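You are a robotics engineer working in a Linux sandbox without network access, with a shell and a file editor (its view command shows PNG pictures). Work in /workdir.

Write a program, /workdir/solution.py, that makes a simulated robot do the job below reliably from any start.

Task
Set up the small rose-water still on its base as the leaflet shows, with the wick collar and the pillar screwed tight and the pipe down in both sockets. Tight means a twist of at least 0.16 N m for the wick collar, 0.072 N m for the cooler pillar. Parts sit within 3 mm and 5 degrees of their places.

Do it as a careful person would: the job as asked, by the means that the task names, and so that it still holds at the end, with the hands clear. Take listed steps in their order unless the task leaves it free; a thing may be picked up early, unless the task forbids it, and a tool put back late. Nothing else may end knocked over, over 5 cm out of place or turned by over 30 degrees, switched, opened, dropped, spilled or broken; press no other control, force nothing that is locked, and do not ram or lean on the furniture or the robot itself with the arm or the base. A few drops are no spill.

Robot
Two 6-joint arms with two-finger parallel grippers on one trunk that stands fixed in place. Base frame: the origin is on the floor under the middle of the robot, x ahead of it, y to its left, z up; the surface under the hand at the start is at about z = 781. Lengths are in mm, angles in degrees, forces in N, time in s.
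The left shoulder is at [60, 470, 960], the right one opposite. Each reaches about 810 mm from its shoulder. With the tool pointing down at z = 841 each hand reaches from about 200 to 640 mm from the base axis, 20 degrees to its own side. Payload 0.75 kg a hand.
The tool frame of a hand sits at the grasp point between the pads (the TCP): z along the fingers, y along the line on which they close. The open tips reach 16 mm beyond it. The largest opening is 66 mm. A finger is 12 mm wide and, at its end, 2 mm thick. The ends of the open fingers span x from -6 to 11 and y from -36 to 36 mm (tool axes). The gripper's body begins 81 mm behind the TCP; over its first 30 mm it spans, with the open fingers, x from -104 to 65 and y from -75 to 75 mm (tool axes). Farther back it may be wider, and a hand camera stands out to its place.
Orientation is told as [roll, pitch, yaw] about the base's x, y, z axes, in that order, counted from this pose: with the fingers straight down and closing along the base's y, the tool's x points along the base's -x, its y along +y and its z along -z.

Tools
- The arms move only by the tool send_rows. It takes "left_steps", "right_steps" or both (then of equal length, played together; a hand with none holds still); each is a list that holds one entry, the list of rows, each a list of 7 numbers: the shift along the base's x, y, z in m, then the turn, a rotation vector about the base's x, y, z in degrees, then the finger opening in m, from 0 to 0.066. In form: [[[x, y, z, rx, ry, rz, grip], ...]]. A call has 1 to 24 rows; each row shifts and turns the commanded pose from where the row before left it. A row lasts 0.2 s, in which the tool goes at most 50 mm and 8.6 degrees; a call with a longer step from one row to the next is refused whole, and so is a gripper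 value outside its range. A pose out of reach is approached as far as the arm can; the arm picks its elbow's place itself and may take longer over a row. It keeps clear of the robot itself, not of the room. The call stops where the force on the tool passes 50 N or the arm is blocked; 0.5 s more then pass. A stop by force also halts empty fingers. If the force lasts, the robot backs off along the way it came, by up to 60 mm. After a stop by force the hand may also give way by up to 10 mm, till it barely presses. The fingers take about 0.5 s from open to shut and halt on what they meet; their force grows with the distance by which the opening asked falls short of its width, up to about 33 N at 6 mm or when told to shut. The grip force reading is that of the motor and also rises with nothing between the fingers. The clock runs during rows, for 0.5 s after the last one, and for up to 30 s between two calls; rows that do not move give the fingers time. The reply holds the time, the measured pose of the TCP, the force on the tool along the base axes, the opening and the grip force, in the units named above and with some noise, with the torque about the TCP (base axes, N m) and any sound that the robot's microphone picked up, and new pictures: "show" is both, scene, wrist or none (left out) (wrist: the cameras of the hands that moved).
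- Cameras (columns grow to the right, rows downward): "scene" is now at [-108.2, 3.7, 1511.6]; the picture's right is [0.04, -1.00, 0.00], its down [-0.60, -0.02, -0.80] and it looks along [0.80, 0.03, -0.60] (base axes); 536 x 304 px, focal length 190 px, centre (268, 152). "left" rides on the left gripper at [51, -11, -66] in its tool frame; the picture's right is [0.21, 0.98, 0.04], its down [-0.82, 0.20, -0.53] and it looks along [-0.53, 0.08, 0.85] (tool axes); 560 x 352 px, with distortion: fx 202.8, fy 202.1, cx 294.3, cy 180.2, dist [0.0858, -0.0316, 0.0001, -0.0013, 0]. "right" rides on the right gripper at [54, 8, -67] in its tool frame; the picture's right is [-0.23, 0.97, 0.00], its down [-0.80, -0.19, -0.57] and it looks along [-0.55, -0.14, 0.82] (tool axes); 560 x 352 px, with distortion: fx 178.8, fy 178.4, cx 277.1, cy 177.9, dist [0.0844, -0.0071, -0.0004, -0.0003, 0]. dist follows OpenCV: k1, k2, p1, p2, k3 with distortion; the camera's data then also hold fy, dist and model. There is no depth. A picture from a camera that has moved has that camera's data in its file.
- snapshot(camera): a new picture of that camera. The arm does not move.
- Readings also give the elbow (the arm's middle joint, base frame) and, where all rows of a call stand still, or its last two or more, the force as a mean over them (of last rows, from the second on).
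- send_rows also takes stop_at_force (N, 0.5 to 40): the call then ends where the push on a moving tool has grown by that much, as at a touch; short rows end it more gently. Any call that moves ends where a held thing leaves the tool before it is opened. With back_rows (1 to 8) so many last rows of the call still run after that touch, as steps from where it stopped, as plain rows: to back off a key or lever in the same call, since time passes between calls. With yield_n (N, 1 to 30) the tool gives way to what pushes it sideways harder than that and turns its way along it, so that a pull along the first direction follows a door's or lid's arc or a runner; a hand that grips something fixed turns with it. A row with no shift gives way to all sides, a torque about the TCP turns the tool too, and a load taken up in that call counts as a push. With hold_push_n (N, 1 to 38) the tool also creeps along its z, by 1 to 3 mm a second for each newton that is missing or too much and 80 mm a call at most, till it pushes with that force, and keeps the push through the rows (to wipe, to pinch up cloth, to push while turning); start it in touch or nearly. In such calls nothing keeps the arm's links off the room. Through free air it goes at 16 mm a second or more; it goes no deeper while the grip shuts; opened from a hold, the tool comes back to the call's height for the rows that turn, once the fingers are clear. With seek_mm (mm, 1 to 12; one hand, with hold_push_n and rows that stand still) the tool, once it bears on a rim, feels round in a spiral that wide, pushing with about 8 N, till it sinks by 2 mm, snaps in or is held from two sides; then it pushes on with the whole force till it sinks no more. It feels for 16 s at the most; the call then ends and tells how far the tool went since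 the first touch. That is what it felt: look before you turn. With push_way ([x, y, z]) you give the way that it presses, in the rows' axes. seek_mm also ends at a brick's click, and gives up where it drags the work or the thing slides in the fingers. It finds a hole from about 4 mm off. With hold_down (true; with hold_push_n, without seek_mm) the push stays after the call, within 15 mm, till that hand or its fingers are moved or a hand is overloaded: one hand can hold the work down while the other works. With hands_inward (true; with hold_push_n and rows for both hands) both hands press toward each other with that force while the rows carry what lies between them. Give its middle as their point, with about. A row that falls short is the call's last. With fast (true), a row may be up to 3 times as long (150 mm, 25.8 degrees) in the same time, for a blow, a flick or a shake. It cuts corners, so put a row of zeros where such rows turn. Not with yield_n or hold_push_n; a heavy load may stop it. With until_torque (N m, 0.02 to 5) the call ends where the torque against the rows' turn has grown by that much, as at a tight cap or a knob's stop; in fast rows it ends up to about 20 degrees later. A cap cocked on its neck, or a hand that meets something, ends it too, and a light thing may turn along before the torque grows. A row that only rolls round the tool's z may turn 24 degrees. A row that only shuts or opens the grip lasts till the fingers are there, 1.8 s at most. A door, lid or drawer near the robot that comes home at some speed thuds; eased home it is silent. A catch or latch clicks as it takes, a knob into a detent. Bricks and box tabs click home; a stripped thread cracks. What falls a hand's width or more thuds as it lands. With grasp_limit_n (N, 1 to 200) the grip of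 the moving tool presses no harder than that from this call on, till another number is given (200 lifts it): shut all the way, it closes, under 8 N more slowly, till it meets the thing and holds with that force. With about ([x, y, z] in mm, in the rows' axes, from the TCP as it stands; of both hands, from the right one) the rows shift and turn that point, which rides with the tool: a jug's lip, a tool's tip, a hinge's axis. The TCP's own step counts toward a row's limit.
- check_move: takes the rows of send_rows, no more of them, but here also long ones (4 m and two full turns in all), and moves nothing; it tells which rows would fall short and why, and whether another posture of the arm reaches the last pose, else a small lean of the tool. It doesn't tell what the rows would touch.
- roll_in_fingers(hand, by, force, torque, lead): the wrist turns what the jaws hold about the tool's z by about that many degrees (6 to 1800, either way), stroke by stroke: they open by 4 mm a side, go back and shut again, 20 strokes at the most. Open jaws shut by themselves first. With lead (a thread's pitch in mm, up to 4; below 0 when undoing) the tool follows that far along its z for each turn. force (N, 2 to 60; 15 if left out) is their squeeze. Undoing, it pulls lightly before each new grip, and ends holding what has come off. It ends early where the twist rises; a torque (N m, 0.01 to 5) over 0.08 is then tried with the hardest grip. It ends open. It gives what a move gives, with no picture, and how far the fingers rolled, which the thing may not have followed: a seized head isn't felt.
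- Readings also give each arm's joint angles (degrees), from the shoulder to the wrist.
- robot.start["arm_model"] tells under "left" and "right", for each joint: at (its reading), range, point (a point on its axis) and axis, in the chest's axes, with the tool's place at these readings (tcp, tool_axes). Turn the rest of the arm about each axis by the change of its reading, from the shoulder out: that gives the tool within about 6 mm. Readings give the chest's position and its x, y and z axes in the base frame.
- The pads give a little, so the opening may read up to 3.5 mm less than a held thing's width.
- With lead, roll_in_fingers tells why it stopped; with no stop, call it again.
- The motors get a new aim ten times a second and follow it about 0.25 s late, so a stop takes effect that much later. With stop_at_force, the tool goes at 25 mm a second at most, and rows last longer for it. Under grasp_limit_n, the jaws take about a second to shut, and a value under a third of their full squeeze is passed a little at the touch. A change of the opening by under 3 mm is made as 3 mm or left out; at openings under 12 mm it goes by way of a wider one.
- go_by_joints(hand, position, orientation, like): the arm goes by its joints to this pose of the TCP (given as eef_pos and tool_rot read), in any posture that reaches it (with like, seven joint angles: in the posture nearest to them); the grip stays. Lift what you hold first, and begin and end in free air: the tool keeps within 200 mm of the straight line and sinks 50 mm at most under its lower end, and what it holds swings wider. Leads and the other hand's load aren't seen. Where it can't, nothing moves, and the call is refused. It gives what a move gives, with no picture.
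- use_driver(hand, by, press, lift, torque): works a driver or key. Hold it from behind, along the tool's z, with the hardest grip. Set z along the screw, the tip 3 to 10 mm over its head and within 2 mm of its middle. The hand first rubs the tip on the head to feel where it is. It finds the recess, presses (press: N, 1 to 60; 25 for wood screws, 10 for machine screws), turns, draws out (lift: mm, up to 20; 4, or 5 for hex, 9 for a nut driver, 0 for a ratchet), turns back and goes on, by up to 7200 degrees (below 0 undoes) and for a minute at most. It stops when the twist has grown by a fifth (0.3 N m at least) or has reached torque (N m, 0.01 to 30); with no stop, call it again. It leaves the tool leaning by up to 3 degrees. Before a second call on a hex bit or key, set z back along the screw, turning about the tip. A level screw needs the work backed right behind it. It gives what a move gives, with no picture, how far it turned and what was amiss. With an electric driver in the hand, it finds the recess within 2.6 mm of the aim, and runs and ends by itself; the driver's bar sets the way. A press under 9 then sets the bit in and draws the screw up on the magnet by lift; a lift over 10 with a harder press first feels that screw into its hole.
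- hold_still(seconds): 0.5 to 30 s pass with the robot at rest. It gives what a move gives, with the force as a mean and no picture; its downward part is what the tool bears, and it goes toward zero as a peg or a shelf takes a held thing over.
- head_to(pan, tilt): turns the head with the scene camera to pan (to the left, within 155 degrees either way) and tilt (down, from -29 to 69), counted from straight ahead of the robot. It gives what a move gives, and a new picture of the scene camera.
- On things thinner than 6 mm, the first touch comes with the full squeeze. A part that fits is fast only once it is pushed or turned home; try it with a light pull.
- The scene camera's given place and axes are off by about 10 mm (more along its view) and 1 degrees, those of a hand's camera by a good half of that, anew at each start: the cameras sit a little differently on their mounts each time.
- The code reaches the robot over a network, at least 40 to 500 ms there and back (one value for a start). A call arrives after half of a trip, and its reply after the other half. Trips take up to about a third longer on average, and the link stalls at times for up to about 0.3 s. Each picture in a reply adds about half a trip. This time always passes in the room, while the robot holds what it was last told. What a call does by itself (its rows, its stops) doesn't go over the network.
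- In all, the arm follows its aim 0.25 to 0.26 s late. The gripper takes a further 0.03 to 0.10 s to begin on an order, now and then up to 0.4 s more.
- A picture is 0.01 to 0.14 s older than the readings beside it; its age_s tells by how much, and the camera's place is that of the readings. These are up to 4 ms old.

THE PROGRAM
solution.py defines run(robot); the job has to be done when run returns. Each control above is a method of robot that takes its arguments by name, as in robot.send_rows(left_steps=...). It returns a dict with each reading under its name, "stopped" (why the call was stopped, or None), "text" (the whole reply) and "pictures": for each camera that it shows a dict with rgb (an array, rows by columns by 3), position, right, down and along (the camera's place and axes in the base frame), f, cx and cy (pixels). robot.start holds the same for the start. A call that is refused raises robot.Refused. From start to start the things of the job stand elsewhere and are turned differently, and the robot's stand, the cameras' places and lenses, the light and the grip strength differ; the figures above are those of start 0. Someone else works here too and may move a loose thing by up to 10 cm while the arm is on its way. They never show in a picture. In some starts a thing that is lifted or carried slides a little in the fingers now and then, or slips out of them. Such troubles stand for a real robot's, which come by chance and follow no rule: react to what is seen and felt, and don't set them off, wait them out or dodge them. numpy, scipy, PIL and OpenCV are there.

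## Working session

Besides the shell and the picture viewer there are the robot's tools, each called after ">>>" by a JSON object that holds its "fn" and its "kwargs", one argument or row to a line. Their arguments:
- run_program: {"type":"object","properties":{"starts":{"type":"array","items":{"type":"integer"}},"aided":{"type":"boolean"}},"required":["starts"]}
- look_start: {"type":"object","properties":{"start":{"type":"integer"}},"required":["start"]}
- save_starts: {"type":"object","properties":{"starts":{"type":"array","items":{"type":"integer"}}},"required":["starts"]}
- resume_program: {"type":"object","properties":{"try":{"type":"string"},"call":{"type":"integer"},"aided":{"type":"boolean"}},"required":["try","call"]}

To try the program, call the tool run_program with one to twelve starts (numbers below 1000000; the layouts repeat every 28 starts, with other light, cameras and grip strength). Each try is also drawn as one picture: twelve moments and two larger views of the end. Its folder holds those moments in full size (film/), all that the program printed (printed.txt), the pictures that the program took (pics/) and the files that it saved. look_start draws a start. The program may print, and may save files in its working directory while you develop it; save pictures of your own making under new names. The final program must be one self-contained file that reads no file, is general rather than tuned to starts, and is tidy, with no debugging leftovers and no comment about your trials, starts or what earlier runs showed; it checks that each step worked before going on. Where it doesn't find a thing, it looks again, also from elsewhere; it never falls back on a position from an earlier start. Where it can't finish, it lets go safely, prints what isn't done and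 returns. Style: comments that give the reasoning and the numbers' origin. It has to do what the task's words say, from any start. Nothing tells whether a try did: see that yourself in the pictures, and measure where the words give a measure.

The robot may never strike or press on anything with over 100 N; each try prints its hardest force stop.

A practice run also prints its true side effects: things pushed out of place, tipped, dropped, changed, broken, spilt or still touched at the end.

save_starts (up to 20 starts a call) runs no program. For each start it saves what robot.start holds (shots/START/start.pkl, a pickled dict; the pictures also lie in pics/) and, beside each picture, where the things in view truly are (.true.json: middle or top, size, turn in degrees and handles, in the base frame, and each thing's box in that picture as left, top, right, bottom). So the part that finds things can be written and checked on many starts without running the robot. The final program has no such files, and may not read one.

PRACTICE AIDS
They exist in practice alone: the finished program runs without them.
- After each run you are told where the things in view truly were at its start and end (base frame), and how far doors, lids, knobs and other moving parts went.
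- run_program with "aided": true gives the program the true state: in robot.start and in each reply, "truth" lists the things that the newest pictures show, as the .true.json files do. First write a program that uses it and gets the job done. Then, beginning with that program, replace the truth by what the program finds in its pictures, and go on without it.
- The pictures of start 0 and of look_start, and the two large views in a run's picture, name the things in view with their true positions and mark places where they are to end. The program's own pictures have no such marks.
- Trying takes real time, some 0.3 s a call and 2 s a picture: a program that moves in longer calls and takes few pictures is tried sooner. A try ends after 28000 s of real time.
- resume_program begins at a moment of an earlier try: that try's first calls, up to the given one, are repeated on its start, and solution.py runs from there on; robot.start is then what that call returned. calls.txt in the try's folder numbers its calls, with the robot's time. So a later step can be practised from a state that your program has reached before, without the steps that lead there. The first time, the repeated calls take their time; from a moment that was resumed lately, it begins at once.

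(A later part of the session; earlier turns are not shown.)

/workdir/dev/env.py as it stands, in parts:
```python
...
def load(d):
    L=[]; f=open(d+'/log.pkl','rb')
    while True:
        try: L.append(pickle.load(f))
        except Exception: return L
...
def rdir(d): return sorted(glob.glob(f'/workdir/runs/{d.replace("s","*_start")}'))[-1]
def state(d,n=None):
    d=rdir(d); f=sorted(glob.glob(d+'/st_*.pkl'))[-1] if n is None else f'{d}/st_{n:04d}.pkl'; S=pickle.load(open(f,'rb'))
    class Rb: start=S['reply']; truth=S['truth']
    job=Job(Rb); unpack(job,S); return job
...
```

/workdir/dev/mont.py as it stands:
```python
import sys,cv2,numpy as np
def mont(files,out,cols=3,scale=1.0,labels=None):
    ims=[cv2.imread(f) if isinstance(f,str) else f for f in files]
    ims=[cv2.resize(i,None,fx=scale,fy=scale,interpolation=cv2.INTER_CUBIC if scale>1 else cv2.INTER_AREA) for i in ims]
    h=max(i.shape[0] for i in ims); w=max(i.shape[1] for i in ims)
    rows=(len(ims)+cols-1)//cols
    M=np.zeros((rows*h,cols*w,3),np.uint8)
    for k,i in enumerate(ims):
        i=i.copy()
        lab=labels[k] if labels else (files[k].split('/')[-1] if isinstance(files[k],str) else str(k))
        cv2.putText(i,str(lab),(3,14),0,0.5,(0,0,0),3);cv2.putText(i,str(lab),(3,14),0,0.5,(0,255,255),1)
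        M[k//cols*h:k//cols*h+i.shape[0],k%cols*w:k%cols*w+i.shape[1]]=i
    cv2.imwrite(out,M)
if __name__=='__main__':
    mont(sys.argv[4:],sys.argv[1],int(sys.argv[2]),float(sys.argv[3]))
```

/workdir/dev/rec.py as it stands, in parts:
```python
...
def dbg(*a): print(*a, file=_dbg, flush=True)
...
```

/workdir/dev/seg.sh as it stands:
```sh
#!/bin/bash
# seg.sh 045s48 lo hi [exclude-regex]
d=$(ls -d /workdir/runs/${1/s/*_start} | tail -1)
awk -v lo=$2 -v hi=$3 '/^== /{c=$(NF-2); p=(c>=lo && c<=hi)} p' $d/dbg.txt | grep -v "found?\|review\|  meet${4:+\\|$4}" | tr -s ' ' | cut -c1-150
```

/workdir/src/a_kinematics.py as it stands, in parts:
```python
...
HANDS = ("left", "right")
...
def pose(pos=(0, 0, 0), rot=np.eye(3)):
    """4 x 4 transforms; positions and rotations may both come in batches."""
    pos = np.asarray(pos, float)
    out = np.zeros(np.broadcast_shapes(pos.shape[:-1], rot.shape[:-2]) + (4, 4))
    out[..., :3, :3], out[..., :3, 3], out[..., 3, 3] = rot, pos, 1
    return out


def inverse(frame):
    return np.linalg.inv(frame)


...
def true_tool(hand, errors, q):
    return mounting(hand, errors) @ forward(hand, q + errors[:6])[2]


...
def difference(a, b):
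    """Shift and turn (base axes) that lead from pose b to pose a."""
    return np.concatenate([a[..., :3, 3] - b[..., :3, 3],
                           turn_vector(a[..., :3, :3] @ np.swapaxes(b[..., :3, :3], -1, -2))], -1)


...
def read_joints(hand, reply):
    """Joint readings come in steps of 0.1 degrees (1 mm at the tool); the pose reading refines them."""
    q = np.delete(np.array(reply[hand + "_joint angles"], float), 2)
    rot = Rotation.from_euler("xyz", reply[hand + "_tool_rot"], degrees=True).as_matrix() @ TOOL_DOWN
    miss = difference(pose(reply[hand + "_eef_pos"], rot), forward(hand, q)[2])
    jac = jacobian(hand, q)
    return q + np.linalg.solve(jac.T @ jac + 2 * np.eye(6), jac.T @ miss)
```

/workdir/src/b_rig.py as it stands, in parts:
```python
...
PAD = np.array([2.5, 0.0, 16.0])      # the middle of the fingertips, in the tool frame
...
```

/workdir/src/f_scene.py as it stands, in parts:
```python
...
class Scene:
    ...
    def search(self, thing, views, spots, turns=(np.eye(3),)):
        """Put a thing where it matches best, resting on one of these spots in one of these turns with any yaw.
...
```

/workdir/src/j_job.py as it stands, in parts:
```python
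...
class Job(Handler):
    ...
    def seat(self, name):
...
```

```bash
cd /workdir && cat src/d_shapes.py; sed -n 1,60p src/f_scene.py
```

```text
# ======================================================================================
# The shapes of the parts
# ======================================================================================

def lathe(profile, frame=np.eye(4), sides=32):
    """Rings of points round the z axis of a frame. The profile lists (radius, height) from the foot up the
    outside and down the inside; a name in it gives the material from the point before it on."""
    rings, materials, material = [], [], None
    for entry in profile:
        if isinstance(entry, str):
            material = entry
        else:
            rings.append(about(2, (np.arange(sides) + 0.5) * 360 / sides) @ [entry[0], 0, entry[1]])
            materials.append(material)
    return transform(frame, np.array(rings)), materials[1:]


def block(material, low, high):
    size = np.subtract(high, low)
    frame = pose(np.add(low, high) / 2, np.diag(size * [0.5 ** 0.5, 0.5 ** 0.5, 0.5]))
    return lathe([material, (0, -1), (1, -1), (1, 1), (0, 1)], frame, 4)


def bent_tube(material, radius, half_span, height, bend, ends):
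    """An arch in the x-z plane, with its two legs ending at these heights."""
    frames = [pose([side * (half_span - bend), 0, height - bend], about(1, angle + 45 * side + 45)) @ pose([-bend, 0, 0])
              for side in (-1, 1) for angle in range(0, 91, 18)]
    frames = [pose([-half_span, 0, ends[0]])] + frames + [pose([half_span, 0, ends[1]], about(1, 180))]
    return np.vstack([lathe([(radius, 0)], frame, 16)[0] for frame in frames]), [material] * (len(frames) - 1)


def hidden(eye, points, triangles):
    """Which points lie behind any of these triangles."""
    a, b, c = (triangles - eye).transpose(1, 0, 2)
    planes = np.stack([np.cross(b, c), np.cross(c, a), np.cross(a, b)])
    volume = (a * planes[0]).sum(1)
    planes = (planes[:, volume < -1e-3] / volume[volume < -1e-3, None]).astype(np.float32)
    # A point is drawn a little toward the eye, so that its own faces do not hide it.
    shares = planes @ (points - eye - 2.5 * unit(points - eye)).T.astype(np.float32)
    return ((shares.min(0) >= 0) & (shares.sum(0) > 1)).any(0)


class Shape:
    """Triangles, points on the faces, and points on the edges between faces, with the normals on both sides."""

    def __init__(self, *pieces):
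        triangles, edges, skin = [], [], []
        for rings, materials in pieces:
            paint = 1 + np.unique(materials, return_inverse=True)[1][:, None, None]
            ahead = np.roll(rings, -1, 1)
            corners = rings[:-1], ahead[:-1], ahead[1:], rings[1:]
            normal = unit(np.cross(corners[2] - corners[0], corners[3] - corners[1]))
            face = np.concatenate([normal, np.broadcast_to(paint, normal[..., :1].shape)], -1)
            padded = np.concatenate([face[:1] * [1, 1, 1, -1], face, face[-1:] * [1, 1, 1, -1]])
            edges += [np.concatenate([rings, ahead, padded[:-1], padded[1:]], -1).reshape(-1, 14),
                      np.concatenate([rings[:-1], rings[1:], np.roll(face, 1, 1), face], -1).reshape(-1, 14)]
            triangles += [np.stack([corners[0], corners[k], corners[k + 1]], -2).reshape(-1, 3, 3) for k in (1, 2)]
            for a, b, c, d in zip(*(corner.reshape(-1, 3) for corner in corners)):
                grid = np.meshgrid(spaced(norm(b + c - a - d) / 2, 3), spaced(norm(d - a), 3))
                u, v = (share.reshape(-1, 1) for share in grid)
                skin.append((a + u * (b - a)) * (1 - v) + (d + u * (c - d)) * v)
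        self.triangles, self.skin, edges = np.vstack(triangles), np.vstack(skin), np.vstack(edges)
        edges = edges[norm(edges[:, 3:6] - edges[:, :3]) > 0.05]
        shares = [spaced(length, 2.5) for length in norm(edges[:, 3:6] - edges[:, :3])]
        counts = np.array([len(share) for share in shares])
        edges = np.repeat(edges, counts, 0)
        self.edge = edges[:, :3] + np.concatenate(shares)[:, None] * (edges[:, 3:6] - edges[:, :3])
        self.edge_step = (edges[:, 3:6] - edges[:, :3]) / np.repeat(counts, counts)[:, None]
        self.sides = edges[:, 6:9], edges[:, 10:13]
        # A crease or a change of material shows from any side; a gentle bend only where it is the skyline.
        self.sharp = (angle_between(*self.sides) > 38) | (edges[:, 9] != edges[:, 13])
        self.middle = (self.edge.min(0) + self.edge.max(0)) / 2
        self.radius = norm(self.edge - self.middle).max()
        self.round = len(pieces) == 1

    def outline(self, eye):
        """The edge points that show from an eye, unless something hides them, and the step from each to the next."""
        first, second = (((eye - self.edge) * normal).sum(1) > 0 for normal in self.sides)
        shows = (first != second) | (first & self.sharp)
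        return self.edge[shows], self.edge_step[shows]

    @lru_cache(maxsize=None)
    def sketch(self, x, y, z, octave):
        """64 points spread evenly over the outline as seen from this direction and 2 ** octave mm away, each
        followed by its neighbour along the edge. Every leading part of them is spread evenly too."""
        way = unit(np.array([x, y, z], float))
        eye = self.middle + 2.0 ** octave * way
        points, steps = self.outline(eye)
        length = np.cumsum(norm(np.cross(steps, way)))
        golden = (np.arange(200) * 0.618034 + way.sum()) % 1
        some = np.searchsorted(length, golden * length[-1])
        some = some[np.argsort(hidden(eye, points[some], self.triangles), kind="stable")[:64]]
        return np.stack([points[some], points[some] + unit(steps[some])], 1).astype(np.float32)


def spaced(length, step):
    count = int(length / step) + 1
    return (np.arange(count) + 0.5) / count


# Sizes are measured from close pictures of the kit. A kit as a whole may be some percent larger or smaller.
BOARD_TOP, BASE_TOP, BASE_HALF = 22.0, 20.0, np.array([159, 81.5])
BURNER_WELL, BOTTLE_WELL, STUD = (-72.3, 0.0), (91.3, 0.0), (91.3, 56.2)
EYE = np.array([0.0, 56.2, 27.3])      # the lower mouth of the drum's eye
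PIPE_HALF_SPAN, PIPE_HEIGHT, PIPE_STEP = 81.8, 74.0, 26.0
SHAPES = {
    "base": Shape(
        block("walnut", (*-BASE_HALF, 4), (*BASE_HALF, BASE_TOP)),
        block("label", (-2, -70, BASE_TOP), (80, -52.4, BASE_TOP + 0.4)),
        lathe(["brass", (54.1, 0), (54.1, 8.2), (52, 8.2), (50.1, 5), (50.1, 0)], pose([*BURNER_WELL, BASE_TOP])),
        lathe(["white", (29.1, 0.7), (26.3, 0.7)], pose([*BURNER_WELL, BASE_TOP])),
        lathe(["white", (24.3, 0.7), (21.3, 0.7)], pose([*BOTTLE_WELL, BASE_TOP])),
        lathe(["brass", (2.7, 0), (2.7, 12.6), (0, 12.6)], pose([*STUD, BASE_TOP]), 12)),
    "burner": Shape(lathe(["brass", (0, 0), (25, 0), (25, 22.2), (22.8, 24.8), (9.9, 25.7), (9.9, 35), (7.5, 35),
                           (7.5, 27), (0, 27)])),
    "collar": Shape(lathe(["steel", (0, 11), (10, 11), (10, 0), (14.3, 0), (14.3, 13), (3.9, 15.2), (3.9, 20.7),
                           (2.8, 20.7), "white", (2.8, 25.5), (0, 25.5)])),
    "ring": Shape(lathe(["iron", (45, 0), (48.7, 0), (48.7, 68.3), (45, 68.3), (45, 0)])),
    "pot": Shape(lathe(["copper", (0, 0), (42.6, 0), (42.6, 7.6), (49.9, 7.6), (53.7, 21.7), (55.5, 33.2), "brass",
                        (55.5, 34.6), "copper", (50, 47), (43.5, 57), (31, 64.6), (28.2, 67.2), (28.2, 84.6),
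                        (25.4, 84.6), "steel", (24.6, 67), "dark", (21.2, 67), (0, 20)])),
    "basket": Shape(lathe(["steel", (0, 0), (18.1, 0), (20.7, 3.4), (20.7, 29), (23.7, 29), (23.7, 31.9), (20.2, 31.9),
                           "petal", (19, 28.5), (2.3, 26.4), "steel", (2.3, 46), (5.6, 46), (5.6, 58.8), (0, 58.8)])),
    "head": Shape(lathe(["copper", (0, 0), (22.7, 0), (22.7, 9.6), (29.8, 9.6), (29.8, 11.6), (25, 11.6), (34.3, 23.1),
                         (37.6, 31), (37.5, 35), (35, 40), (22.7, 52.3), (10.7, 63.6), "brass", (10.7, 80.8),
                         (7.7, 80.8), (5.5, 77.4), "dark", (5.5, 62), (0, 62)])),
    "pillar": Shape(lathe(["brass", (0, 0), (8.3, 0), (8.3, 8.1), "walnut", (8.3, 123.5), "brass", (8.3, 131),
                           "walnut", (4.6, 131), (4.6, 158.5), (2.7, 161.7), (0, 161.7)], sides=20)),
    "bottle": Shape(lathe(["glass", (0, 0), (20, 0), (20, 16.8), "white", (20, 36.7), "glass", (20, 44.7), (16.2, 52.6),
                           (9.8, 59.5), (9.8, 66), (11.2, 74.5), (7.8, 74.5), (7.8, 59.5)])),
    "funnel": Shape(lathe(["brass", (3.4, 0), (4.2, 0), (5.9, 5.9), (5.9, 15.6), (9.7, 15.6), (20.7, 30.4), (20.7, 39.7),
                           (20.2, 39.7), (20.2, 30.6), (5.3, 17), "dark", (3.4, 0)])),
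    "drum": Shape(
        lathe(["brass", (0, 0), (3.5, 0), (3.5, 13.3), "copper", (28, 13.3), (28, 18.3), "brass", (28, 20.1), "copper",
               (28, 61.7), "brass", (28, 63.5), "copper", (28, 69), (10.7, 71.5), "brass", (10.7, 86.8), (7.6, 86.8),
               (5.5, 83.7), "dark", (5.5, 68), (0, 68)]),
        lathe(["brass", (4.9, 0), (9.4, 0), (9.4, 27), (4.9, 27), "dark", (4.9, 0)], pose(EYE), 20),
        block("brass", (-2, 28, 32), (2, 47, 50))),
    "pipe": Shape(
        bent_tube("copper", 4.7, PIPE_HALF_SPAN, PIPE_HEIGHT, 22, (PIPE_STEP, 0)),
        lathe(["leather", (4.7, -24.3), (8.7, -24.3), (8.7, 24.3), (4.7, 24.3)], pose([0, 0, PIPE_HEIGHT], about(1, 90)), 20)),
    # On the board the pipe's ends differ only in this: the short leg stands in a post, the long one is bare.
    "pipe ends": Shape(lathe(["pine", (9.3, 17.5), (9.3, 44), (5.5, 44)], pose([-PIPE_HALF_SPAN, 0, 0])),
                       lathe(["copper", (4.7, 17.5), (4.7, 44)], pose([PIPE_HALF_SPAN, 0, 0]))),
    # In the air they differ by this stretch of the long leg.
    "pipe tip": Shape(lathe(["copper", (0, 0), (4.7, 0), (4.7, PIPE_STEP - 3)], pose([PIPE_HALF_SPAN, 0, 0]))),
    # Only its knob tells a basket in the pot from the rings of an empty neck.
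    "basket knob": Shape(lathe(["steel", (2.3, 34), (2.3, 46), (5.6, 46), (5.6, 58.8), (0, 58.8)])),
}
# ======================================================================================
# Finding the things on the table
# ======================================================================================

class Seat:
    """Where a part belongs in the frame of the part that bears it, how far it goes down into or over that,
    and which of its own points lead the way. A screwed part goes the last `thread` mm by turning."""

    def __init__(self, parent, place, depth, tips=((0, 0, 0),), thread=0.0, pitch=0.0, torque=0.0):
        self.parent, self.place, self.depth, self.tips = parent, np.array(place, float), depth, np.array(tips, float)
        self.lead, self.thread, self.pitch, self.torque = self.tips.mean(0), thread, pitch, torque


SEATS = {       # in the leaflet's order
    "burner": Seat("base", (*BURNER_WELL, 13), 8.7),
    "collar": Seat("burner", (0, 0, 26.3), 8.7, thread=6.7, pitch=2.0, torque=0.16),
    "ring": Seat("base", (*BURNER_WELL, 20.6), 8.2),
    "pot": Seat("ring", (0, 0, 60.3), 7.6),
    "basket": Seat("pot", (0, 0, 38.5), 46.1),
    "head": Seat("pot", (0, 0, 75), 9.6),
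    "pillar": Seat("base", (*STUD, 20.3), 12.6, thread=4.1, pitch=1.0, torque=0.072),
    "bottle": Seat("base", (*BOTTLE_WELL, 13), 8.7),
    "funnel": Seat("bottle", (0, 0, 58.9), 15.6),
    "drum": Seat("pillar", (0, -EYE[1], 102.5), 31.9, [EYE]),
    "pipe": Seat("base", (9.5, 0, 194.5), 17, [(-PIPE_HALF_SPAN, 0, PIPE_STEP), (PIPE_HALF_SPAN, 0, 0)]),
}
SNUG = ("pillar", "drum", "pipe")       # these have about a millimetre of play
COVERS = {"burner": "ring", "collar": "ring", "ring": "pot", "basket": "pot", "pillar": "drum"}
HOLE_DEPTHS = {"drum": 12.0, "pillar": 18.0, "pipe": 18.0, "funnel": 16.0}    # these stand in holes of their board
GRID_STEP = 6.0       # the edge evidence forgives about 3 mm at the distance of the survey pictures
TABLE_GRID = np.mgrid[230:830:GRID_STEP, -780:780:GRID_STEP].reshape(2, -1).T     # all that the hands can reach
# Over an empty seat a false fit may reach 0.35, and most parts that are there show 0.55 or more. Three are fainter.
PRESENT = {**dict.fromkeys(SEATS, 0.42), "base": SURE, "burner": SURE, "collar": SURE, "basket": 0.27}


def spots_near(centre, reach, height):
    return np.insert(TABLE_GRID[norm(TABLE_GRID - centre[:2]) < reach], 2, height, axis=1)


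def lying_turns(shape):
    """The turns in which a shape can lie: those in which its centre of mass is lower than in the turns nearby."""
    tilt, roll = np.meshgrid(np.arange(0, 181, 3), [0] if shape.round else np.arange(0, 360, 10))
    rots = about(1, tilt.ravel()) @ about(2, roll.ravel())
    ups = rots[:, 2]
    areas = norm(np.cross(*np.swapaxes(np.diff(shape.triangles, axis=1), 0, 1)))
    corners = np.unique(shape.triangles.reshape(-1, 3), axis=0) - areas @ shape.triangles.mean(1) / areas.sum()
    heights = -(ups @ corners.T).min(1).round(3)
    nearby = cKDTree(ups).query_ball_point(ups, 0.12 if shape.round else 0.3, return_sorted=True)
    return [rots[k] for k, near in enumerate(nearby) if near[heights[near].argmin()] == k and ups[k, 2] < 0.99]


class Slab:
    """A board, or the plate of the base: the frame in the middle of its top, and half its length and width."""

    def __init__(self, frame, half):
        self.frame, self.half = frame, half

    def beyond(self, points):
        local = (points - self.frame[:3, 3]) @ self.frame[:3, :3]
        return np.concatenate([np.abs(local[..., :2]) - self.half, local[..., 2:]], -1)
```

```bash
cd /workdir && cat dev/t8.py; sed -n 1,29p dev/rec.py | cut -c1-240; dev/seg.sh 050s126 940 1100 | grep -v "pivot\|route" | tail -48 | cut -c1-200
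```

```text
from env import *
d=sys.argv[1]; L=load(rdir(d)); last=None
for i in range(int(sys.argv[2]),int(sys.argv[3])):
    n,a,r=L[i]; T={t['name']:t for t in r.get('truth') or []}
    s=' | '.join(f"{k} {np.array(T[TN[k]]['centre']).astype(int)} y{T[TN[k]]['yaw']:.0f} t{T[TN[k]]['tilt']}" for k in sys.argv[4].split(',') if TN[k] in T)
    if s!=last or r.get('heard'): print(i,r.get('time_s'),s,r.get('heard') or ''); last=s
# ---- dev only: recorder
import pickle, time, sys, os, glob
np.set_printoptions(linewidth=200, suppress=True, precision=2)
exec(open('/workdir/dev/tr.py').read())
class Rec:
    def __init__(s, robot):
        s.r = robot; s.start = robot.start; s.Refused = robot.Refused
        s.f = open('log.pkl', 'wb'); s.n = 0; s.put('start', {}, robot.start)
        s.truth = {}; s.see(robot.start)
    def see(s, r):
        for t in r.get('truth') or []: s.truth[t['name']] = t
        if r.get('heard'): dbg('SOUND', s.n, r['heard'])
    def put(s, name, a, r):
        pickle.dump((name, a, r), s.f); s.f.flush()
    def __getattr__(s, name):
        def f(**a):
            r = getattr(s.r, name)(**a); s.n += 1; s.put(name, a, r); s.see(r); return r
        return f
_dbg = open('dbg.txt', 'w')
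def dbg(*a): print(*a, file=_dbg, flush=True)
def keep(job, views, errors, landmarks, sightings):
    pickle.dump((errors, landmarks, sightings, [v.frame for v in views]), open('cal2.pkl', 'wb')); dbg('sightings', sightings.astype(int))
def truth(job, arm, thing=None):
    T = job.rig.robot.truth
    if not T: return
    thing = thing or arm.load
    dbg('     TRUE', job.rig.robot.n, true_off(thing.name, T))
def mark(job, what, name):
    pickle.dump(pack(job), open(f'st_{job.rig.robot.n:04d}.pkl', 'wb')); dbg('==', what, name, 'call', job.rig.robot.n, 't', job.rig.reply['time_s'])
 down [ 0.5 17.9] [5.3, 10.5, 2.8]
 down [ 0.4 13.9] [1.0, 3.5, 3.1]
 down [ 0.5 11.5] [1.7, 6.7, 4.9]
 down [ 0.5 10.7] [1.5, 7.4, 4.4]
 down [0.6 9.9] [-1.3, 0.0, 4.4]
 down [0.5 4.7] [-1.9, -2.4, 2.1]
 down [0.1 3.2] [1.0, 3.7, 4.5]
 down [0.3 1.2] [1.6, 4.3, 3.4]
 down [0.5 0.7] [2.3, 6.9, 5.2]
 down [0.9 0. ] [2.1, 7.8, 7.3]
 down [0.9 0. ] [3.7, 5.2, 6.9]
 check base 0.65 1792 [-1.1 2. -0.3 -0.2 0.1 0. ]
 check base 0.66 1928 [ 0.3 0.2 0.6 0.1 0.1 -0.3]
 check base 0.56 1617 [-0.5 0.1 0.8 0.1 0.1 0.1]
 sight pipe 0.57 1497 [-0.9 2.4 1. 0.1 -1. -0.3]
 TRUE 1030 pipe [-0.3 -0.6 -0.7] yaw 0 tilt 1 base 487,91,-80
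 check base 0.74 1778 [-1.9 2.8 0. -0. -0.1 -0. ]
 check base 0.68 2377 [ 0.1 -0.2 0.5 0.3 0. -0.2]
 verify pipe 0.65 930 [0.9 0. 4.4]
 TRUE 1037 pipe [ 0.4 -2.7 -0.7] yaw -1 tilt 5 base 487,91,-80
 check base 0.75 3162 [ 0.2 -0.5 0. -0.2 -0.1 0.4]
 verify pipe 0.67 1565 [ 1. -0. 4.3]
 TRUE 1039 pipe [ 0.4 -2.7 -0.7] yaw -1 tilt 5 base 487,91,-80
 check base 0.71 2224 [-0.1 -0. -0.3 0.1 -0. -0. ]
 verify pipe 0.71 2191 [ 1. -0.2 5.2]
 TRUE 1041 pipe [ 0.4 -2.7 -0.7] yaw -1 tilt 5 base 487,91,-80
FAIL pipe the pipe does not sit right 1041
== recover pipe call 1041 t 1834.8
== seat pipe call 1087 t 1914.6
 check base 0.59 1583 [ 0.7 -0.5 -1.2 -0. -0.1 -0.5]
 check base 0.57 2639 [ 0.5 0.9 0.6 -0. -0.1 0.3]
 verify pipe 0.67 565 [0.5 0.5 5.3]
 TRUE 1091 pipe [ 0.4 -2.7 -0.7] yaw -1 tilt 5 base 487,91,-80
 check base 0.6 2206 [-0.5 -1. 1.7 -0. 0.1 -0.4]
 verify pipe 0.69 1103 [ 0.2 -0.5 3.6]
 TRUE 1095 pipe [ 0.4 -2.7 -0.7] yaw -1 tilt 5 base 487,91,-80
== end call 1097 t 1957.7
FINAL burner [-0.5 -0.6 0.1] yaw -175 tilt 0 base 487,91,-80
FINAL collar dist-seat -0.1 yaw 18 tilt 0/0
FINAL ring [ 1.5 -1. -0.6] yaw -1 tilt 0 base 487,91,-80
FINAL pot [ 0.5 -0.8 0.4] yaw 72 tilt 0 base 487,91,-80
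FINAL basket [ 0.3 -1.8 0.4] yaw -142 tilt 0 base 487,91,-80
FINAL head [-0.5 -0.6 0.9] yaw 82 tilt 0 base 487,91,-80
FINAL pillar [ 0.5 -0.7 -0. ] yaw 28 tilt 0 base 487,91,-80
FINAL bottle [ 1.1 0.3 -1.2] yaw 158 tilt 0 base 487,91,-80
FINAL funnel [ 1.1 0.3 -0.8] yaw 75 tilt 0 base 487,91,-80
FINAL drum [-0.8 -0.5 -0.6] yaw -1 tilt 3 base 487,91,-80
FINAL pipe [ 0.4 -2.7 -0.7] yaw -1 tilt 5 base 487,91,-80
```

```bash
cd /workdir && cat > dev/pl.py <<'E'
import glob,re,numpy as np
for d in sorted(glob.glob('/workdir/runs/04[1-9]_*')+glob.glob('/workdir/runs/05*')):
    try: L=open(d+'/dbg.txt').read().split('\n')
    except: continue
    F={}
    for l in L:
        m=re.search(r'FINAL (\w+) \[(.*?)\] yaw (\S+) tilt (\S+)',l)
        if m: F[m.group(1)]=(np.array(m.group(2).split(),float),float(m.group(4)))
    if 'pipe' not in F or abs(F['pipe'][0]).max()>8: continue
    pre=None;ver=[]
    for i,l in enumerate(L):
        if 'sight pipe' in l: ver=[]
        if 'TRUE' in l and ' pipe ' in l and 'sight pipe' in L[i-1]: pre=l
        if 'verify pipe' in l: ver.append(l.split('[')[1].strip(' ]').split()[-1])
    m=re.search(r'\[(.*?)\] yaw (\S+) tilt (\S+)',pre) if pre else None
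    mid=(F['head'][0][1]+F['drum'][0][1]-F['drum'][1]*.6)/2
    print(d[-12:].split('/')[-1],'pipe',F['pipe'],'rel y %.1f'%(F['pipe'][0][1]-mid),'drum',F['drum'],'head',F['head'][0],'pre',m and (m.group(1),m.group(3)),ver[-1:])
E
python3 dev/pl.py | sed 's/array//g; s/  */ /g' | tail -32 | cut -c1-190
```

```text
043_start37 pipe (([ 0.3, -0.6, -0.7]), 2.0) rel y -0.8 drum (([-0.2, 0. , -0.2]), 2.0) head [-0.5 1.5 0.6] pre None ['0.5']
043_start41 pipe (([ 0.4, -1.5, -0.9]), 1.0) rel y -0.8 drum (([-0.6, 0.7, -0.2]), 2.0) head [ 0.4 -0.8 0.2] pre None ['1.6']
043_start44 pipe (([ 0.4, -1.8, -0.2]), 3.0) rel y -1.4 drum (([ 1.3, -1.4, 0.2]), 2.0) head [1.2 1.7 0.8] pre None ['2.']
043_start55 pipe (([ 1.6, -0.2, -0.8]), 2.0) rel y -0.2 drum (([ 1.4, -0.3, -0.4]), 2.0) head [0.8 1.5 0.6] pre None ['4.4']
045_start42 pipe (([-1.3, -0.8, -0.7]), 3.0) rel y -0.7 drum (([-0.8, 0.5, 0.4]), 2.0) head [-0.6 0.5 0.9] pre None ['1.3']
045_start45 pipe (([ 2.4, -0. , -0.6]), 2.0) rel y -0.3 drum (([ 2. , -0.4, 0.3]), 2.0) head [1.6 2.3 0.6] pre None ['1.6']
045_start53 pipe (([-1. , -3. , -0.5]), 2.0) rel y -1.7 drum (([-0.6, -0.1, -0.3]), 2.0) head [-1.2 -1.3 0.3] pre None ['1.5']
045_start72 pipe (([-1.6, 0. , -0.2]), 2.0) rel y -0.9 drum (([-0.4, -0. , 0.2]), 2.0) head [-1.8 3. 0.8] pre None ['0.5']
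045_start80 pipe (([-1.8, -1.8, -0.6]), 2.0) rel y -1.1 drum (([-0.5, -0.3, 0.3]), 2.0) head [-1.6 -0. 0.6] pre None ['2.5']
046_start102 pipe (([-1.6, -1.6, -1.2]), 2.0) rel y -0.6 drum (([-2.1, -0.1, -0.4]), 2.0) head [-1.7 -0.8 -0.6] pre ('-2.6 -1.5 -1.2', '2') ['1.']
046_start103 pipe (([-0.5, -1.8, -0.5]), 2.0) rel y -1.1 drum (([-0.8, 0. , 0.1]), 2.0) head [-1.1 -0.2 0. ] pre ('-1. -0.5 0.5', '1') ['1.7']
046_start106 pipe (([-1.4, -1.7, -1.7]), 1.0) rel y -0.8 drum (([-1.4, 0. , -0.6]), 2.0) head [-1.6 -0.7 -0.1] pre ('-1.3 -0.7 -1.7', '1') ['1.']
046_start107 pipe (([-0.3, -1.5, -0.8]), 3.0) rel y -0.7 drum (([ 0. , -0.8, -0. ]), 2.0) head [0.3 0.3 0.2] pre (' 0.7 -0.5 2.2', '1') ['1.5']
046_start108 pipe (([-0.9, -1.8, -0.6]), 2.0) rel y -1.2 drum (([-0.7, -0.6, 0.3]), 2.0) head [-1.1 0.7 0.6] pre ('-1.2 -0.8 -0.6', '1') ['0.9']
046_start109 pipe (([-0.8, -2. , -0.5]), 6.0) rel y -2.6 drum (([-0.3, 0.9, -0.3]), 2.0) head [-0.5 1.6 0.3] pre ('-1.1 1.1 0.5', '0') ['3.']
046_start110 pipe (([-1.7, -0.6, -0.7]), 2.0) rel y -1.0 drum (([-0.6, 0.5, -0.6]), 2.0) head [-1.7 1.5 -0.1] pre ('-2. 0.4 -0.7', '1') ['2.1']
049_start111 pipe (([-1.5, -0.7, -0.8]), 2.0) rel y -1.0 drum (([-1. , 0.5, -0.4]), 2.0) head [-1.1 1.4 0.6] pre ('-1.4 0.3 -0.8', '1') ['3.']
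049_start112 pipe (([-1.6, -0.9, -0.7]), 2.0) rel y -0.6 drum (([-1.6, 0.3, -0.1]), 2.0) head [-2.2 0.2 -0. ] pre ('-2.5 -0.5 -0.7', '1') ['1.2']
049_start113 pipe (([-0., -1., -1.]), 0.0) rel y -0.9 drum (([-0.4, 0.3, -0.8]), 2.0) head [0.2 0.7 0.2] pre ('-0.6 0.2 -1. ', '2') ['0.4']
049_start114 pipe (([ 1.3, -3.1, -0.1]), 2.0) rel y -1.5 drum (([ 1. , -1.5, -0.6]), 2.0) head [ 0.8 -0.6 0.8] pre (' 0.7 -0.9 -0.1', '1') ['2.9']
049_start115 pipe (([-0.3, -0.2, -0.8]), 2.0) rel y -0.2 drum (([ 0.1, -0. , -0.4]), 2.0) head [-0.5 1.2 -0.4] pre ('-0.3 -0.2 -0.8', '1') ['1.8']
049_start116 pipe (([-0.4, -0.6, -1.1]), 2.0) rel y -1.1 drum (([-0.4, -0.7, -0.6]), 2.0) head [ 0.2 3. -0.2] pre ('-0.2 1.4 -1.1', '0') ['2.9']
049_start117 pipe (([ 1.7, -2.2, -1. ]), 1.0) rel y -0.7 drum (([ 0.9, -1.3, -1. ]), 2.0) head [ 1. -0.6 -0.2] pre (' 1.5 -1.2 -1. ', '1') ['0.9']
049_start118 pipe (([-0.5, -2.4, -0.6]), 2.0) rel y -1.0 drum (([-0.2, -1.1, -0.9]), 2.0) head [-0.9 -0.4 0.3] pre ('-0.7 -1.4 -0.6', '1') ['4.2']
049_start119 pipe (([ 0.3, -1.2, -0.9]), 2.0) rel y -0.8 drum (([ 0.2, -0.3, -1.2]), 2.0) head [ 1. 0.8 -0.8] pre (' 1.3 -1.3 -0.9', '1') ['1.1']
049_start120 pipe (([-2.2, -1.4, -1.4]), 2.0) rel y -1.2 drum (([-1.8, -0.7, -1.1]), 2.0) head [-2.5 1.6 0.4] pre ('-2.3 0.6 -1.4', '2') ['3.9']
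050_start121 pipe (([-1.3, -1.5, -0.7]), 1.0) rel y -0.9 drum (([-1.3, 0.8, -0.2]), 2.0) head [-1.8 -0.9 0.6] pre ('-1.9 -0.3 -0.7', '2') ['1.2']
050_start122 pipe (([ 0.2, -0.5, -0.9]), 2.0) rel y -0.9 drum (([-0.5, 0.2, -0.2]), 2.0) head [-0.1 1.8 0.2] pre ('-0.2 0.4 -0.9', '1') ['3.3']
050_start123 pipe (([-0.4, -0.1, -0.8]), 4.0) rel y 0.9 drum (([-0.6, -1.4, -0. ]), 2.0) head [-0.2 0.5 0.2] pre ('-1.8 -2.7 32.2', '1') ['3.6']
050_start126 pipe (([ 0.4, -2.7, -0.7]), 5.0) rel y -1.3 drum (([-0.8, -0.5, -0.6]), 3.0) head [-0.5 -0.6 0.9] pre ('-0.3 -0.6 -0.7', '1') ['3.6']
050_start127 pipe (([ 1.1, -1.5, -1.3]), 2.0) rel y -0.8 drum (([ 0.4, -0.4, -0.6]), 2.0) head [ 0.9 0.3 -0.6] pre (' 0.2 -0.4 -1.3', '1') ['1.6']
050_start132 pipe (([ 1.1, 0.9, -0.4]), 4.0) rel y 2.0 drum (([ 0.3, 0.3, -0.1]), 2.0) head [ 0.1 -1.3 0.4] pre ('-0.3 -0.9 -0.4', '2') ['2.9']
```

```bash
cd /workdir && cat dev/env.py | cut -c1-200; cat src/b_rig.py
```

```text
import sys,glob,pickle,time,json,os
sys.path.insert(0,'/workdir/dev')
for _f in sorted(glob.glob('/workdir/src/*.py')): exec(compile(open(_f).read(),_f,'exec'))
from mont import mont
np.set_printoptions(linewidth=200,suppress=True,precision=2)
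def load(d):
    L=[]; f=open(d+'/log.pkl','rb')
    while True:
        try: L.append(pickle.load(f))
        except Exception: return L
def truths(L):
    T={}
    for _,_,r in L:
        for t in r.get('truth') or []: T[t['name']]=t
    return T
def dbg(*a): print(*a)
def mkview(n,r,errs,state=None):
    if state is not None: r=dict(state,pictures=r['pictures'])
    v=View(n,r)
    if n in HANDS: v.tool,v.frame=v.placed(errs[n])
    return v
def plane(v,o,ex,ey,xr,yr,z=4,grid=10):
    X,Y=np.meshgrid(np.arange(xr[0],xr[1],1/z),np.arange(yr[1],yr[0],-1/z))
    im=cv2.remap(v.rgb[...,::-1],v.pixels(o+X[...,None]*ex+Y[...,None]*ey).astype(np.float32),None,cv2.INTER_CUBIC)
    if grid:
        for x in range(int(np.ceil(xr[0]/grid))*grid,int(xr[1]),grid):
            for y in range(int(np.ceil(yr[0]/grid))*grid,int(yr[1]),grid):
                c=(int((x-xr[0])*z),int((yr[1]-y)*z)); cv2.drawMarker(im,c,(255,255,0) if x and y else (0,0,255),0,9 if x%50==0 and y%50==0 else 3)
    return im
exec(open('/workdir/dev/tr.py').read())
def overlay(v,ts,half,z,others=(),c=None):
    ts=ts if isinstance(ts,list) else [ts]
    c=ts[0].middle if c is None else c; d=unit(c-v.eye); ex=unit(np.cross(d,UP)); ey=np.cross(ex,d); im=plane(v,c,ex,ey,(-half,half),(-half,half),z,0)
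    for k,t in enumerate(ts):
        p=t.at(visible_outline(t,v,[o for o in [*ts,*others] if o is not t])[0])-v.eye; p=p[p@d>1]; p=p*(norm(c-v.eye)/(p@d))[:,None]
        for x,y in zip(p@ex,p@ey): cv2.circle(im,(int((x+half)*z*4),int((half-y)*z*4)),3,[(255,255,0),(0,255,0),(255,0,255)][k%3],-1,cv2.LINE_AA,2)
    return im
def survey_of(d):
    """calibrated survey views of a run (cached), with its truth"""
    d=sorted(glob.glob(f'/workdir/runs/{d.replace("s","*_start")}'))[-1]; L=load(d); T=truths(L[:13]); views=[]
    for name,a,r in L[1:13]: views+=[View(n,r) for n in r['pictures']]
    if not os.path.exists(d+'/cal2.pkl'):
        r=calibrate(views); pickle.dump((*r,[v.frame for v in views]),open(d+'/cal2.pkl','wb'))
    errs,marks,cnt,fr=pickle.load(open(d+'/cal2.pkl','rb'))
    for v,f in zip(views,fr):
        v.frame=f
        if v.name in HANDS: v.tool=v.placed(errs[v.name])[0]
    return [v for v in views if v.name in HANDS],errs,T,marks,cnt
def rdir(d): return sorted(glob.glob(f'/workdir/runs/{d.replace("s","*_start")}'))[-1]
def state(d,n=None):
    d=rdir(d); f=sorted(glob.glob(d+'/st_*.pkl'))[-1] if n is None else f'{d}/st_{n:04d}.pkl'; S=pickle.load(open(f,'rb'))
    class Rb: start=S['reply']; truth=S['truth']
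    job=Job(Rb); unpack(job,S); return job
def calls(d,lo,hi,text=False):
    L=load(rdir(d))
    for i in range(lo,hi+1):
        n,a,r=L[i]
        if n=='send_rows':
            for h in HANDS:
                if h+'_steps' in a:
                    s=np.array(a[h+'_steps'][0]); print(i,h[0],len(s),(s[:,:3].sum(0)*1000).round(),s[:,3:6].sum(0).round(),round(s[-1,6]*1e3),'gap',r[h+'_finger_gap'],r['time_s'],np.round(r[h+'_eef_p
        else: print(i,n,r.get('stopped') or '')
        if text: print('   ',[l for l in r['text'].split('\n') if not l.startswith(('left','right','time','chest','head'))])
    return L
def views_of(d,lo,hi,job,L=None):
    L=L or load(rdir(d)); errs={a.hand:a.errors for a in job.arms}; st={}; out=[]
    for i,(n,a,r) in enumerate(L[:hi+1]):
        st={**st,**r}
        if i>=lo: out+=[mkview(k,r,errs,st) for k in r.get('pictures',{}) if k in HANDS]
    return out
# ======================================================================================
# Driving the arms
# ======================================================================================

FULL_OPENING = 66.0
PAD = np.array([2.5, 0.0, 16.0])      # the middle of the fingertips, in the tool frame


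class Failure(Exception):
    """A step did not work out."""


class NoPlan(Failure):
    """A move was not begun, as there is no room for it."""


class Arm:
    def __init__(self, rig, hand):
        self.rig, self.hand = rig, hand
        self.errors = np.zeros(len(ERROR_SPREAD))
        self.load, self.load_width = None, 0.0    # the thing in the fingers, and their gap on it
        self.unsure = False            # whether the load may lie otherwise in the fingers than is thought
        self.view = None               # the last picture of the hand's camera
        self.adrift = True             # whether `aim` is only a guess, as it is at first and after a stop
        self.update()
        self.aim = self.q              # the joint angles that the motors are told
        self.wanted = self.q           # where the joints are meant to be
        self.drag = np.full(6, 0.5)    # for the three big joints: 0 after a move down in angle, 1 after one up
        self.trim = np.zeros((2, 6))   # what the last moves have shown beyond lag(), for either way
        self.opening = FULL_OPENING

    def reading(self, name):
        return self.rig.reply[f"{self.hand}_{name}"]

    def update(self):
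        self.q = read_joints(self.hand, self.rig.reply)
        self.tool = true_tool(self.hand, self.errors, self.q)

    @property
    def frame(self):
        return self.tool

    @property
    def hold(self):
        """The tool's pose in the frame of its load."""
        return inverse(self.load.frame) @ self.tool

    @property
    def pinch(self):
        """The point of its load about which that turns between the pads. The pipe also rolls about its sleeve."""
        point = self.hold[:3] @ [*PAD - 8 * UP, 1] / self.load.scale
        return np.array([point[0], 0, PIPE_HEIGHT]) if self.load.name == "pipe" else point

    def goes_with(self, other):
        return self is other

    @property
    def gap(self):
        return self.reading("finger_gap")

    @property
    def still_holds(self):
        return self.gap > 0.5 * self.load_width - 0.8

    @property
    def other(self):
        return next(arm for arm in self.rig.arms.values() if arm is not self)

    def joints_for(self, tool):
        return joints_for(self.hand, self.errors, tool)

    def lag(self, q):
        """Degrees by which the big joints stop beyond their aim, as measured. The shoulder's friction grows
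        with the arm's lever: it is 3 degrees (30 mm) when a stretched arm rises."""
        lever = norm((forward(self.hand, q)[1] - shoulder(self.hand))[:2])
        falling, rising = self.trim + [[0.09, 0.0056 * lever, 0.55, 0, 0, 0], [-0.09, 0.0025 * (lever - 350), 0.15, 0, 0, 0]]
        return falling + self.drag * (rising - falling)

    def anchor(self, q):
        """Rows are relative; this absolute move tells where the commanded pose is."""
        goal = forward(self.hand, q)[2]
        angles = Rotation.from_matrix(goal[:3, :3] @ TOOL_DOWN).as_euler("xyz", degrees=True)
        self.rig.call("go_by_joints", hand=self.hand, position=goal[:3, 3].tolist(), orientation=angles.tolist(),
                      like=np.insert(q, 2, 0).tolist())
        self.aim, self.wanted, self.adrift = q, self.q, False
        self.trim *= 0

    def aims(self, path):
        """Motor aims that lead the joints along a path."""
        # A tiny move is not worth turning the shoulder's friction round.
        rate = [12, 5 * (np.abs(path[:, 1] - self.wanted[1]).max() > 0.25 or self.drag[1] < 1), 5, 0, 0, 0]
        aims = []
        for q in path:
            self.drag = np.clip(self.drag + (q - self.wanted) * rate, 0, 1)
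            self.wanted = q
            aims.append(q - self.lag(q))
        return aims

    def follow(self, path, focus, **options):
        """Whatever the point `focus` of the tool ends off its path goes into the trim for the next move."""
        self.rig.play({self: self.aims(path)}, **options)
        if focus is not None:
            shift = ((forward(self.hand, self.q)[2] - forward(self.hand, self.wanted)[2]) @ pose(focus))[:3, 3]
            jac = jacobian(self.hand, self.wanted, pose(focus))[:3]
            miss = np.linalg.solve(jac.T @ jac + 0.5 * np.eye(6), jac.T @ shift)
            self.trim = np.clip(self.trim + np.minimum([2 - 2 * self.drag, 2 * self.drag], 1) * miss, -1.5, 1.5)
            self.wanted = self.wanted + miss

    def trace(self, tools, focus=None, **options):
        """Lead the tool through these poses, as nearly as the joints' ranges allow."""
        path = np.unwrap(np.vstack([self.wanted, self.joints_for(tools)]), period=360, axis=0)[1:].clip(*JOINT_RANGE)
        if norm(difference(true_tool(self.hand, self.errors, path), tools)).max() > 20:
            raise Failure(f"a move would leave the {self.hand} arm's reach")
        self.follow(path, focus, **options)

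    def glide(self, goal, step=10, focus=PAD / 2):
        """Go straight to a pose, `step` mm to a row."""
        start = true_tool(self.hand, self.errors, self.wanted)
        way = difference(goal, start)
        share = np.linspace(0, 1, int(max(norm(way[:3]) / step, norm(way[3:]) / 4)) + 2)[1:, None]
        self.trace(pose(start[:3, 3] + share * way[:3], turn(share * way[3:]) @ start[:3, :3]), focus)

    def sweep(self, stations, speed=1.0):
        """Joint angles, one set to a row, straight from station to station, with a soft start and stop."""
        stations = np.vstack([self.wanted, stations])
        fine = np.vstack([np.linspace(a, b, 30) for a, b in zip(stations, stations[1:])])
        steps = difference(*(forward(self.hand, part)[2] for part in (fine[1:], fine[:-1])))
        rows = np.cumsum(np.r_[0, np.maximum(norm(steps[:, :3]) / 40, norm(steps[:, 3:]) / 7.5) / speed + 1e-6])
        count = int(rows[-1]) + 3
        pace = np.minimum(np.minimum(np.arange(count), np.arange(count)[::-1]) + 1, 3)
        return np.array([np.interp(np.cumsum(pace) / pace.sum() * rows[-1], rows, joint) for joint in fine.T]).T

    def grip(self, opening, **options):
        self.opening = float(np.clip(opening, 0, FULL_OPENING))
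        self.rig.play({self: [self.aim]}, rest=1, **options)


class Rig:
    def __init__(self, robot):
        self.robot, self.reply = robot, robot.start
        self.arms = {hand: Arm(self, hand) for hand in HANDS}

    def call(self, control, **arguments):
        try:
            self.reply = {**self.reply, "pictures": {}, "heard": "", **getattr(self.robot, control)(**arguments)}
        except self.robot.Refused as refusal:
            raise Failure(f"{control} was refused: {refusal}") from refusal
        for arm in self.arms.values():
            arm.update()
        return self.reply

    def views(self):
        views = [View(name, self.reply) for name in self.reply["pictures"]]
        for view in views:
            if view.name in HANDS:
                view.tool, view.frame = view.placed(self.arms[view.name].errors)
                self.arms[view.name].view, other = view, self.arms[view.name].other
                view.other_arm = arm_balls(other, other.q, HAND_BALLS)
        return views

    def snapshot(self, camera):
        self.call("snapshot", camera=camera)
        return self.views()[0]

    def play(self, paths, rest=0, show=None, **options):
        """Send lists of joint aims as rows; a shorter list waits at its end."""
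        length = max(len(path) for path in paths.values()) + rest
        rows = {}
        for arm, path in paths.items():
            frames = forward(arm.hand, np.vstack([arm.aim, *path] + [path[-1]] * (length - len(path))))[2]
            rows[arm], arm.aim = difference(frames[1:], frames[:-1]), path[-1]
        # A row may span 50 mm and 8.6 degrees; longer ones are cut up.
        cuts = 1 + np.max([np.maximum(norm(r[:, :3]) / 49, norm(r[:, 3:]) / 8.5) for r in rows.values()], 0).astype(int)
        for arm, steps in rows.items():
            steps = np.repeat(steps / cuts[:, None], cuts, 0)
            rows[arm] = np.c_[steps[:, :3] / 1000, steps[:, 3:], np.full(len(steps), arm.opening / 1000)].tolist()
        for first in range(0, cuts.sum(), 24):
            pictures = {"show": show} if show and first + 24 >= cuts.sum() else {}
            self.call("send_rows", **{arm.hand + "_steps": [rows[arm][first:first + 24]] for arm in rows},
                      **pictures, **options)
            for arm in paths:
                arm.adrift |= "out of reach" in self.reply["text"]
            if trouble := self.trouble():
                for arm in paths:
                    arm.aim, arm.wanted, arm.adrift = arm.q, arm.q, True
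                raise Failure(trouble)

    def trouble(self):
        for arm in self.arms.values():
            if arm.load and not arm.still_holds:
                return f"the {arm.load.name} has slipped out of the fingers"
        # A wrist that lets go while it is twisted is also reported so, but it is short by degrees only.
        if "out of reach" in self.reply["text"] and "short by 0.0 mm" not in self.reply["text"]:
            return "a pose was out of reach"
        if "thud" in str(self.reply["heard"]):
            return "something was heard to fall"
        return self.reply["stopped"]
```

```bash
cd /workdir && cat > dev/pr.py <<'E'
from env import *
import re
import env; env.dbg=lambda*a:0
for d in sys.argv[1:]:
    lines=open(rdir(d)+'/dbg.txt').read().split('\n')
    k=[i for i,l in enumerate(lines) if 'verify pipe' in l][0]
    n=[int(l.split()[1]) for l in lines[:k] if 'TRUE' in l][-1]
    L=load(rdir(d)); job=state(d)
    base=job.scene.things['base'].frame
    # find release
    for i in range(n,len(L)):
        nm,a,r=L[i]
        hs=[h for h in HANDS if nm=='send_rows' and h+'_steps' in a and a[h+'_steps'][0][-1][6]>0 and L[i-1][2].get(h+'_finger_gap',99)<25]
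        if hs: break
    h=hs[0]; err=job.rig.arms[h].errors; seat=job.scene.seat('pipe')
    print(d,h,lines[k+1].split('pipe')[1].split('base')[0])
    st={}; t0=None
    for j in range(i-8,i+3):
        st={**st,**L[j][2]}
        if j<i-2: continue
        t=inverse(seat)@true_tool(h,err,read_joints(h,st))
        if t0 is None: t0=t; print('   pad',(t@pose(PAD))[:3,3].round(),'x',t[:3,0],'y',t[:3,1],'z',t[:3,2])
        print('  ',j,difference(t@pose(PAD/2),t0@pose(PAD/2)).round(1),st[h+'_finger_gap'],st[h+'_contact_force'])
E
cd dev && python3 pr.py 050s126 050s125 050s123 050s132 046s109 050s121 050s122 050s127 2>&1 | cut -c1-150
```

```text
050s126 right  [ 0.4 -2.7 -0.7] yaw -1 tilt 5 
   pad [-0. 16. 66.] x [ 0.98  0.16 -0.06] y [-0.01 -0.3  -0.95] z [-0.17  0.94 -0.29]
   1030 [0. 0. 0. 0. 0. 0.] 14.1 [4.1, 6.2, 6.9]
   1031 [-0.1 -0.  -0.  -0.   0.   0. ] 14.1 [-5.8, -9.2, 1.2]
   1032 [ 0.3  0.4 -0.1 -0.  -0.2  0. ] 18.1 [-2.2, -0.3, 2.3]
   1033 [ 0.3  0.3 -0.1 -0.1 -0.1  0. ] 28.1 [-0.9, -1.3, 0.2]
   1034 [  6.  -51.8  14.7  -0.1  -0.    0.4] 28.1 [8.4, 16.3, -0.5]
050s125 right  [ 1.4 -2.6 -0.9] yaw -2 tilt 4 
   pad [-3. 11. 69.] x [ 0.78  0.56 -0.3 ] y [ 0.01 -0.48 -0.88] z [-0.63  0.68 -0.38]
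   1111 [0. 0. 0. 0. 0. 0.] 16.3 [-8.4, -15.4, -3.9]
   1112 [-0.1  0.2  0.1  0.   0.   0.1] 16.3 [1.6, 2.5, 1.5]
   1113 [-0.2  0.3  0.1  0.2 -0.1  0.2] 20.2 [0.5, 1.5, 3.8]
   1114 [-0.6  0.   0.3  0.3 -0.2  0.4] 30.4 [0.4, 1.1, 2.3]
   1115 [ 28.8 -39.9  30.6   0.9   0.3   0.7] 30.4 [9.2, 13.9, 0.7]
050s123 right  [-0.4 -0.1 -0.8] yaw 0 tilt 4 
   pad [-0. 15. 59.] x [ 1.   -0.04  0.05] y [ 0.   -0.75 -0.66] z [ 0.06  0.66 -0.75]
   998 [0. 0. 0. 0. 0. 0.] 13.7 [6.3, 8.6, 11.0]
   999 [ 0.   0.1  0.1  0.  -0.  -0.1] 13.7 [-8.1, -10.1, -1.9]
   1000 [ 0.3 -0.3  0.1 -0.1 -0.1 -0.1] 17.6 [1.4, 2.6, 1.3]
   1001 [ 0.3 -0.3  0.1 -0.1 -0.1 -0.1] 27.7 [1.8, 2.8, 0.6]
   1002 [ -2.1 -35.5  47.3   0.9   0.4  -0.1] 27.7 [11.3, 13.1, 4.0]
050s132 right  [ 1.1  0.9 -0.4] yaw 1 tilt 4 
   pad [-3. 13. 62.] x [ 0.82  0.44 -0.37] y [ 0.02 -0.67 -0.74] z [-0.57  0.6  -0.56]
   1065 [0. 0. 0. 0. 0. 0.] 15.3 [9.4, 6.7, 6.9]
   1066 [ 1.2 -0.2  4.2  0.  -0.6  0. ] 15.3 [-13.6, -14.9, -4.9]
   1067 [ 0.4  0.3  3.1  0.3 -0.4 -0.1] 19.5 [-1.1, -1.8, 1.2]
   1068 [-0.2 -0.2  2.7  0.4 -0.7 -0.1] 29.5 [-7.1, -8.2, -2.3]
   1069 [ 23.9 -34.9  44.7   1.1  -0.7  -0.1] 29.5 [12.5, 11.8, 2.9]
046s109 right  [-0.8 -2.  -0.5] yaw -2 tilt 6 
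   pad [ 3.  9. 70.] x [ 1.  0. -0.] y [-0.   -0.34 -0.94] z [-0.    0.94 -0.34]
   1085 [0. 0. 0. 0. 0. 0.] 17.5 [2.1, 5.3, 3.4]
   1086 [ 1.1 -0.2  1.1 -0.2 -0.2 -0.3] 17.5 [-10.0, -16.1, -5.2]
   1087 [ 1.4  0.9  2.1  0.1 -0.2 -0.2] 31.5 [-9.1, -14.4, -2.6]
   1088 [  2.9 -50.   25.6   0.3   0.   -0.3] 31.5 [8.8, 15.8, 1.2]
   1089 [  2.9 -50.   25.6   0.3   0.   -0.3] 31.5 [8.8, 15.8, 1.2]
050s121 right  [-1.3 -1.5 -0.7] yaw 0 tilt 1 
   pad [-4. 15. 59.] x [-0.94 -0.25  0.21] y [-0.    0.65  0.76] z [-0.33  0.72 -0.61]
   1095 [0. 0. 0. 0. 0. 0.] 14.1 [12.8, 9.8, 9.9]
   1096 [ 0.2  0.1 -0.   0.  -0.   0.1] 14.1 [0.1, 3.3, 4.2]
   1097 [ 0.6  0.2 -0.   0.1 -0.1  0.1] 18.2 [-4.8, -3.1, -2.9]
   1098 [ 0.9  0.4 -0.1  0.1 -0.2  0.1] 28.1 [-3.9, -4.0, -2.2]
   1099 [ 15.2 -40.5  34.7  -0.1  -0.2   0.5] 28.1 [14.7, 12.2, 3.8]
050s122 left  [ 0.2 -0.5 -0.9] yaw -1 tilt 2 
   pad [-2.  7. 61.] x [-0.66  0.31 -0.68] y [-0.02  0.9   0.43] z [ 0.75  0.3  -0.59]
   1022 [0. 0. 0. 0. 0. 0.] 15.9 [7.6, -1.5, 7.5]
   1023 [-0.  -0.   0.  -0.2  0.1  0.1] 15.9 [-11.2, 4.1, 0.1]
   1024 [-0.1  0.1 -0.1 -0.1  0.1  0. ] 19.7 [-4.4, 1.7, 1.2]
   1025 [-0.2 -0.1 -1.4 -0.2  0.2  0. ] 29.7 [-12.8, 5.1, -2.8]
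   1026 [-29.7 -20.3  42.7   0.2   0.5  -0. ] 29.7 [-0.1, -1.0, -6.2]
050s127 right  [ 1.1 -1.5 -1.3] yaw -1 tilt 2 
   pad [-4.  8. 62.] x [ 0.77  0.32 -0.56] y [-0.   -0.87 -0.49] z [-0.64  0.38 -0.67]
   905 [0. 0. 0. 0. 0. 0.] 16.5 [10.8, 7.5, 8.6]
   906 [ 0.6 -0.1  0.2 -0.2 -0.2 -0.3] 16.5 [-13.9, -9.9, -5.8]
   907 [ 0.8 -0.1  0.1 -0.5 -0.2 -0.6] 20.5 [-12.0, -9.1, -3.5]
   908 [ 0.8 -0.1  0.1 -0.4 -0.2 -0.5] 30.6 [-5.5, -4.8, -0.2]
   909 [ 25.7 -22.   42.2  -0.6  -0.2  -1. ] 30.6 [15.2, 10.7, 4.1]
```

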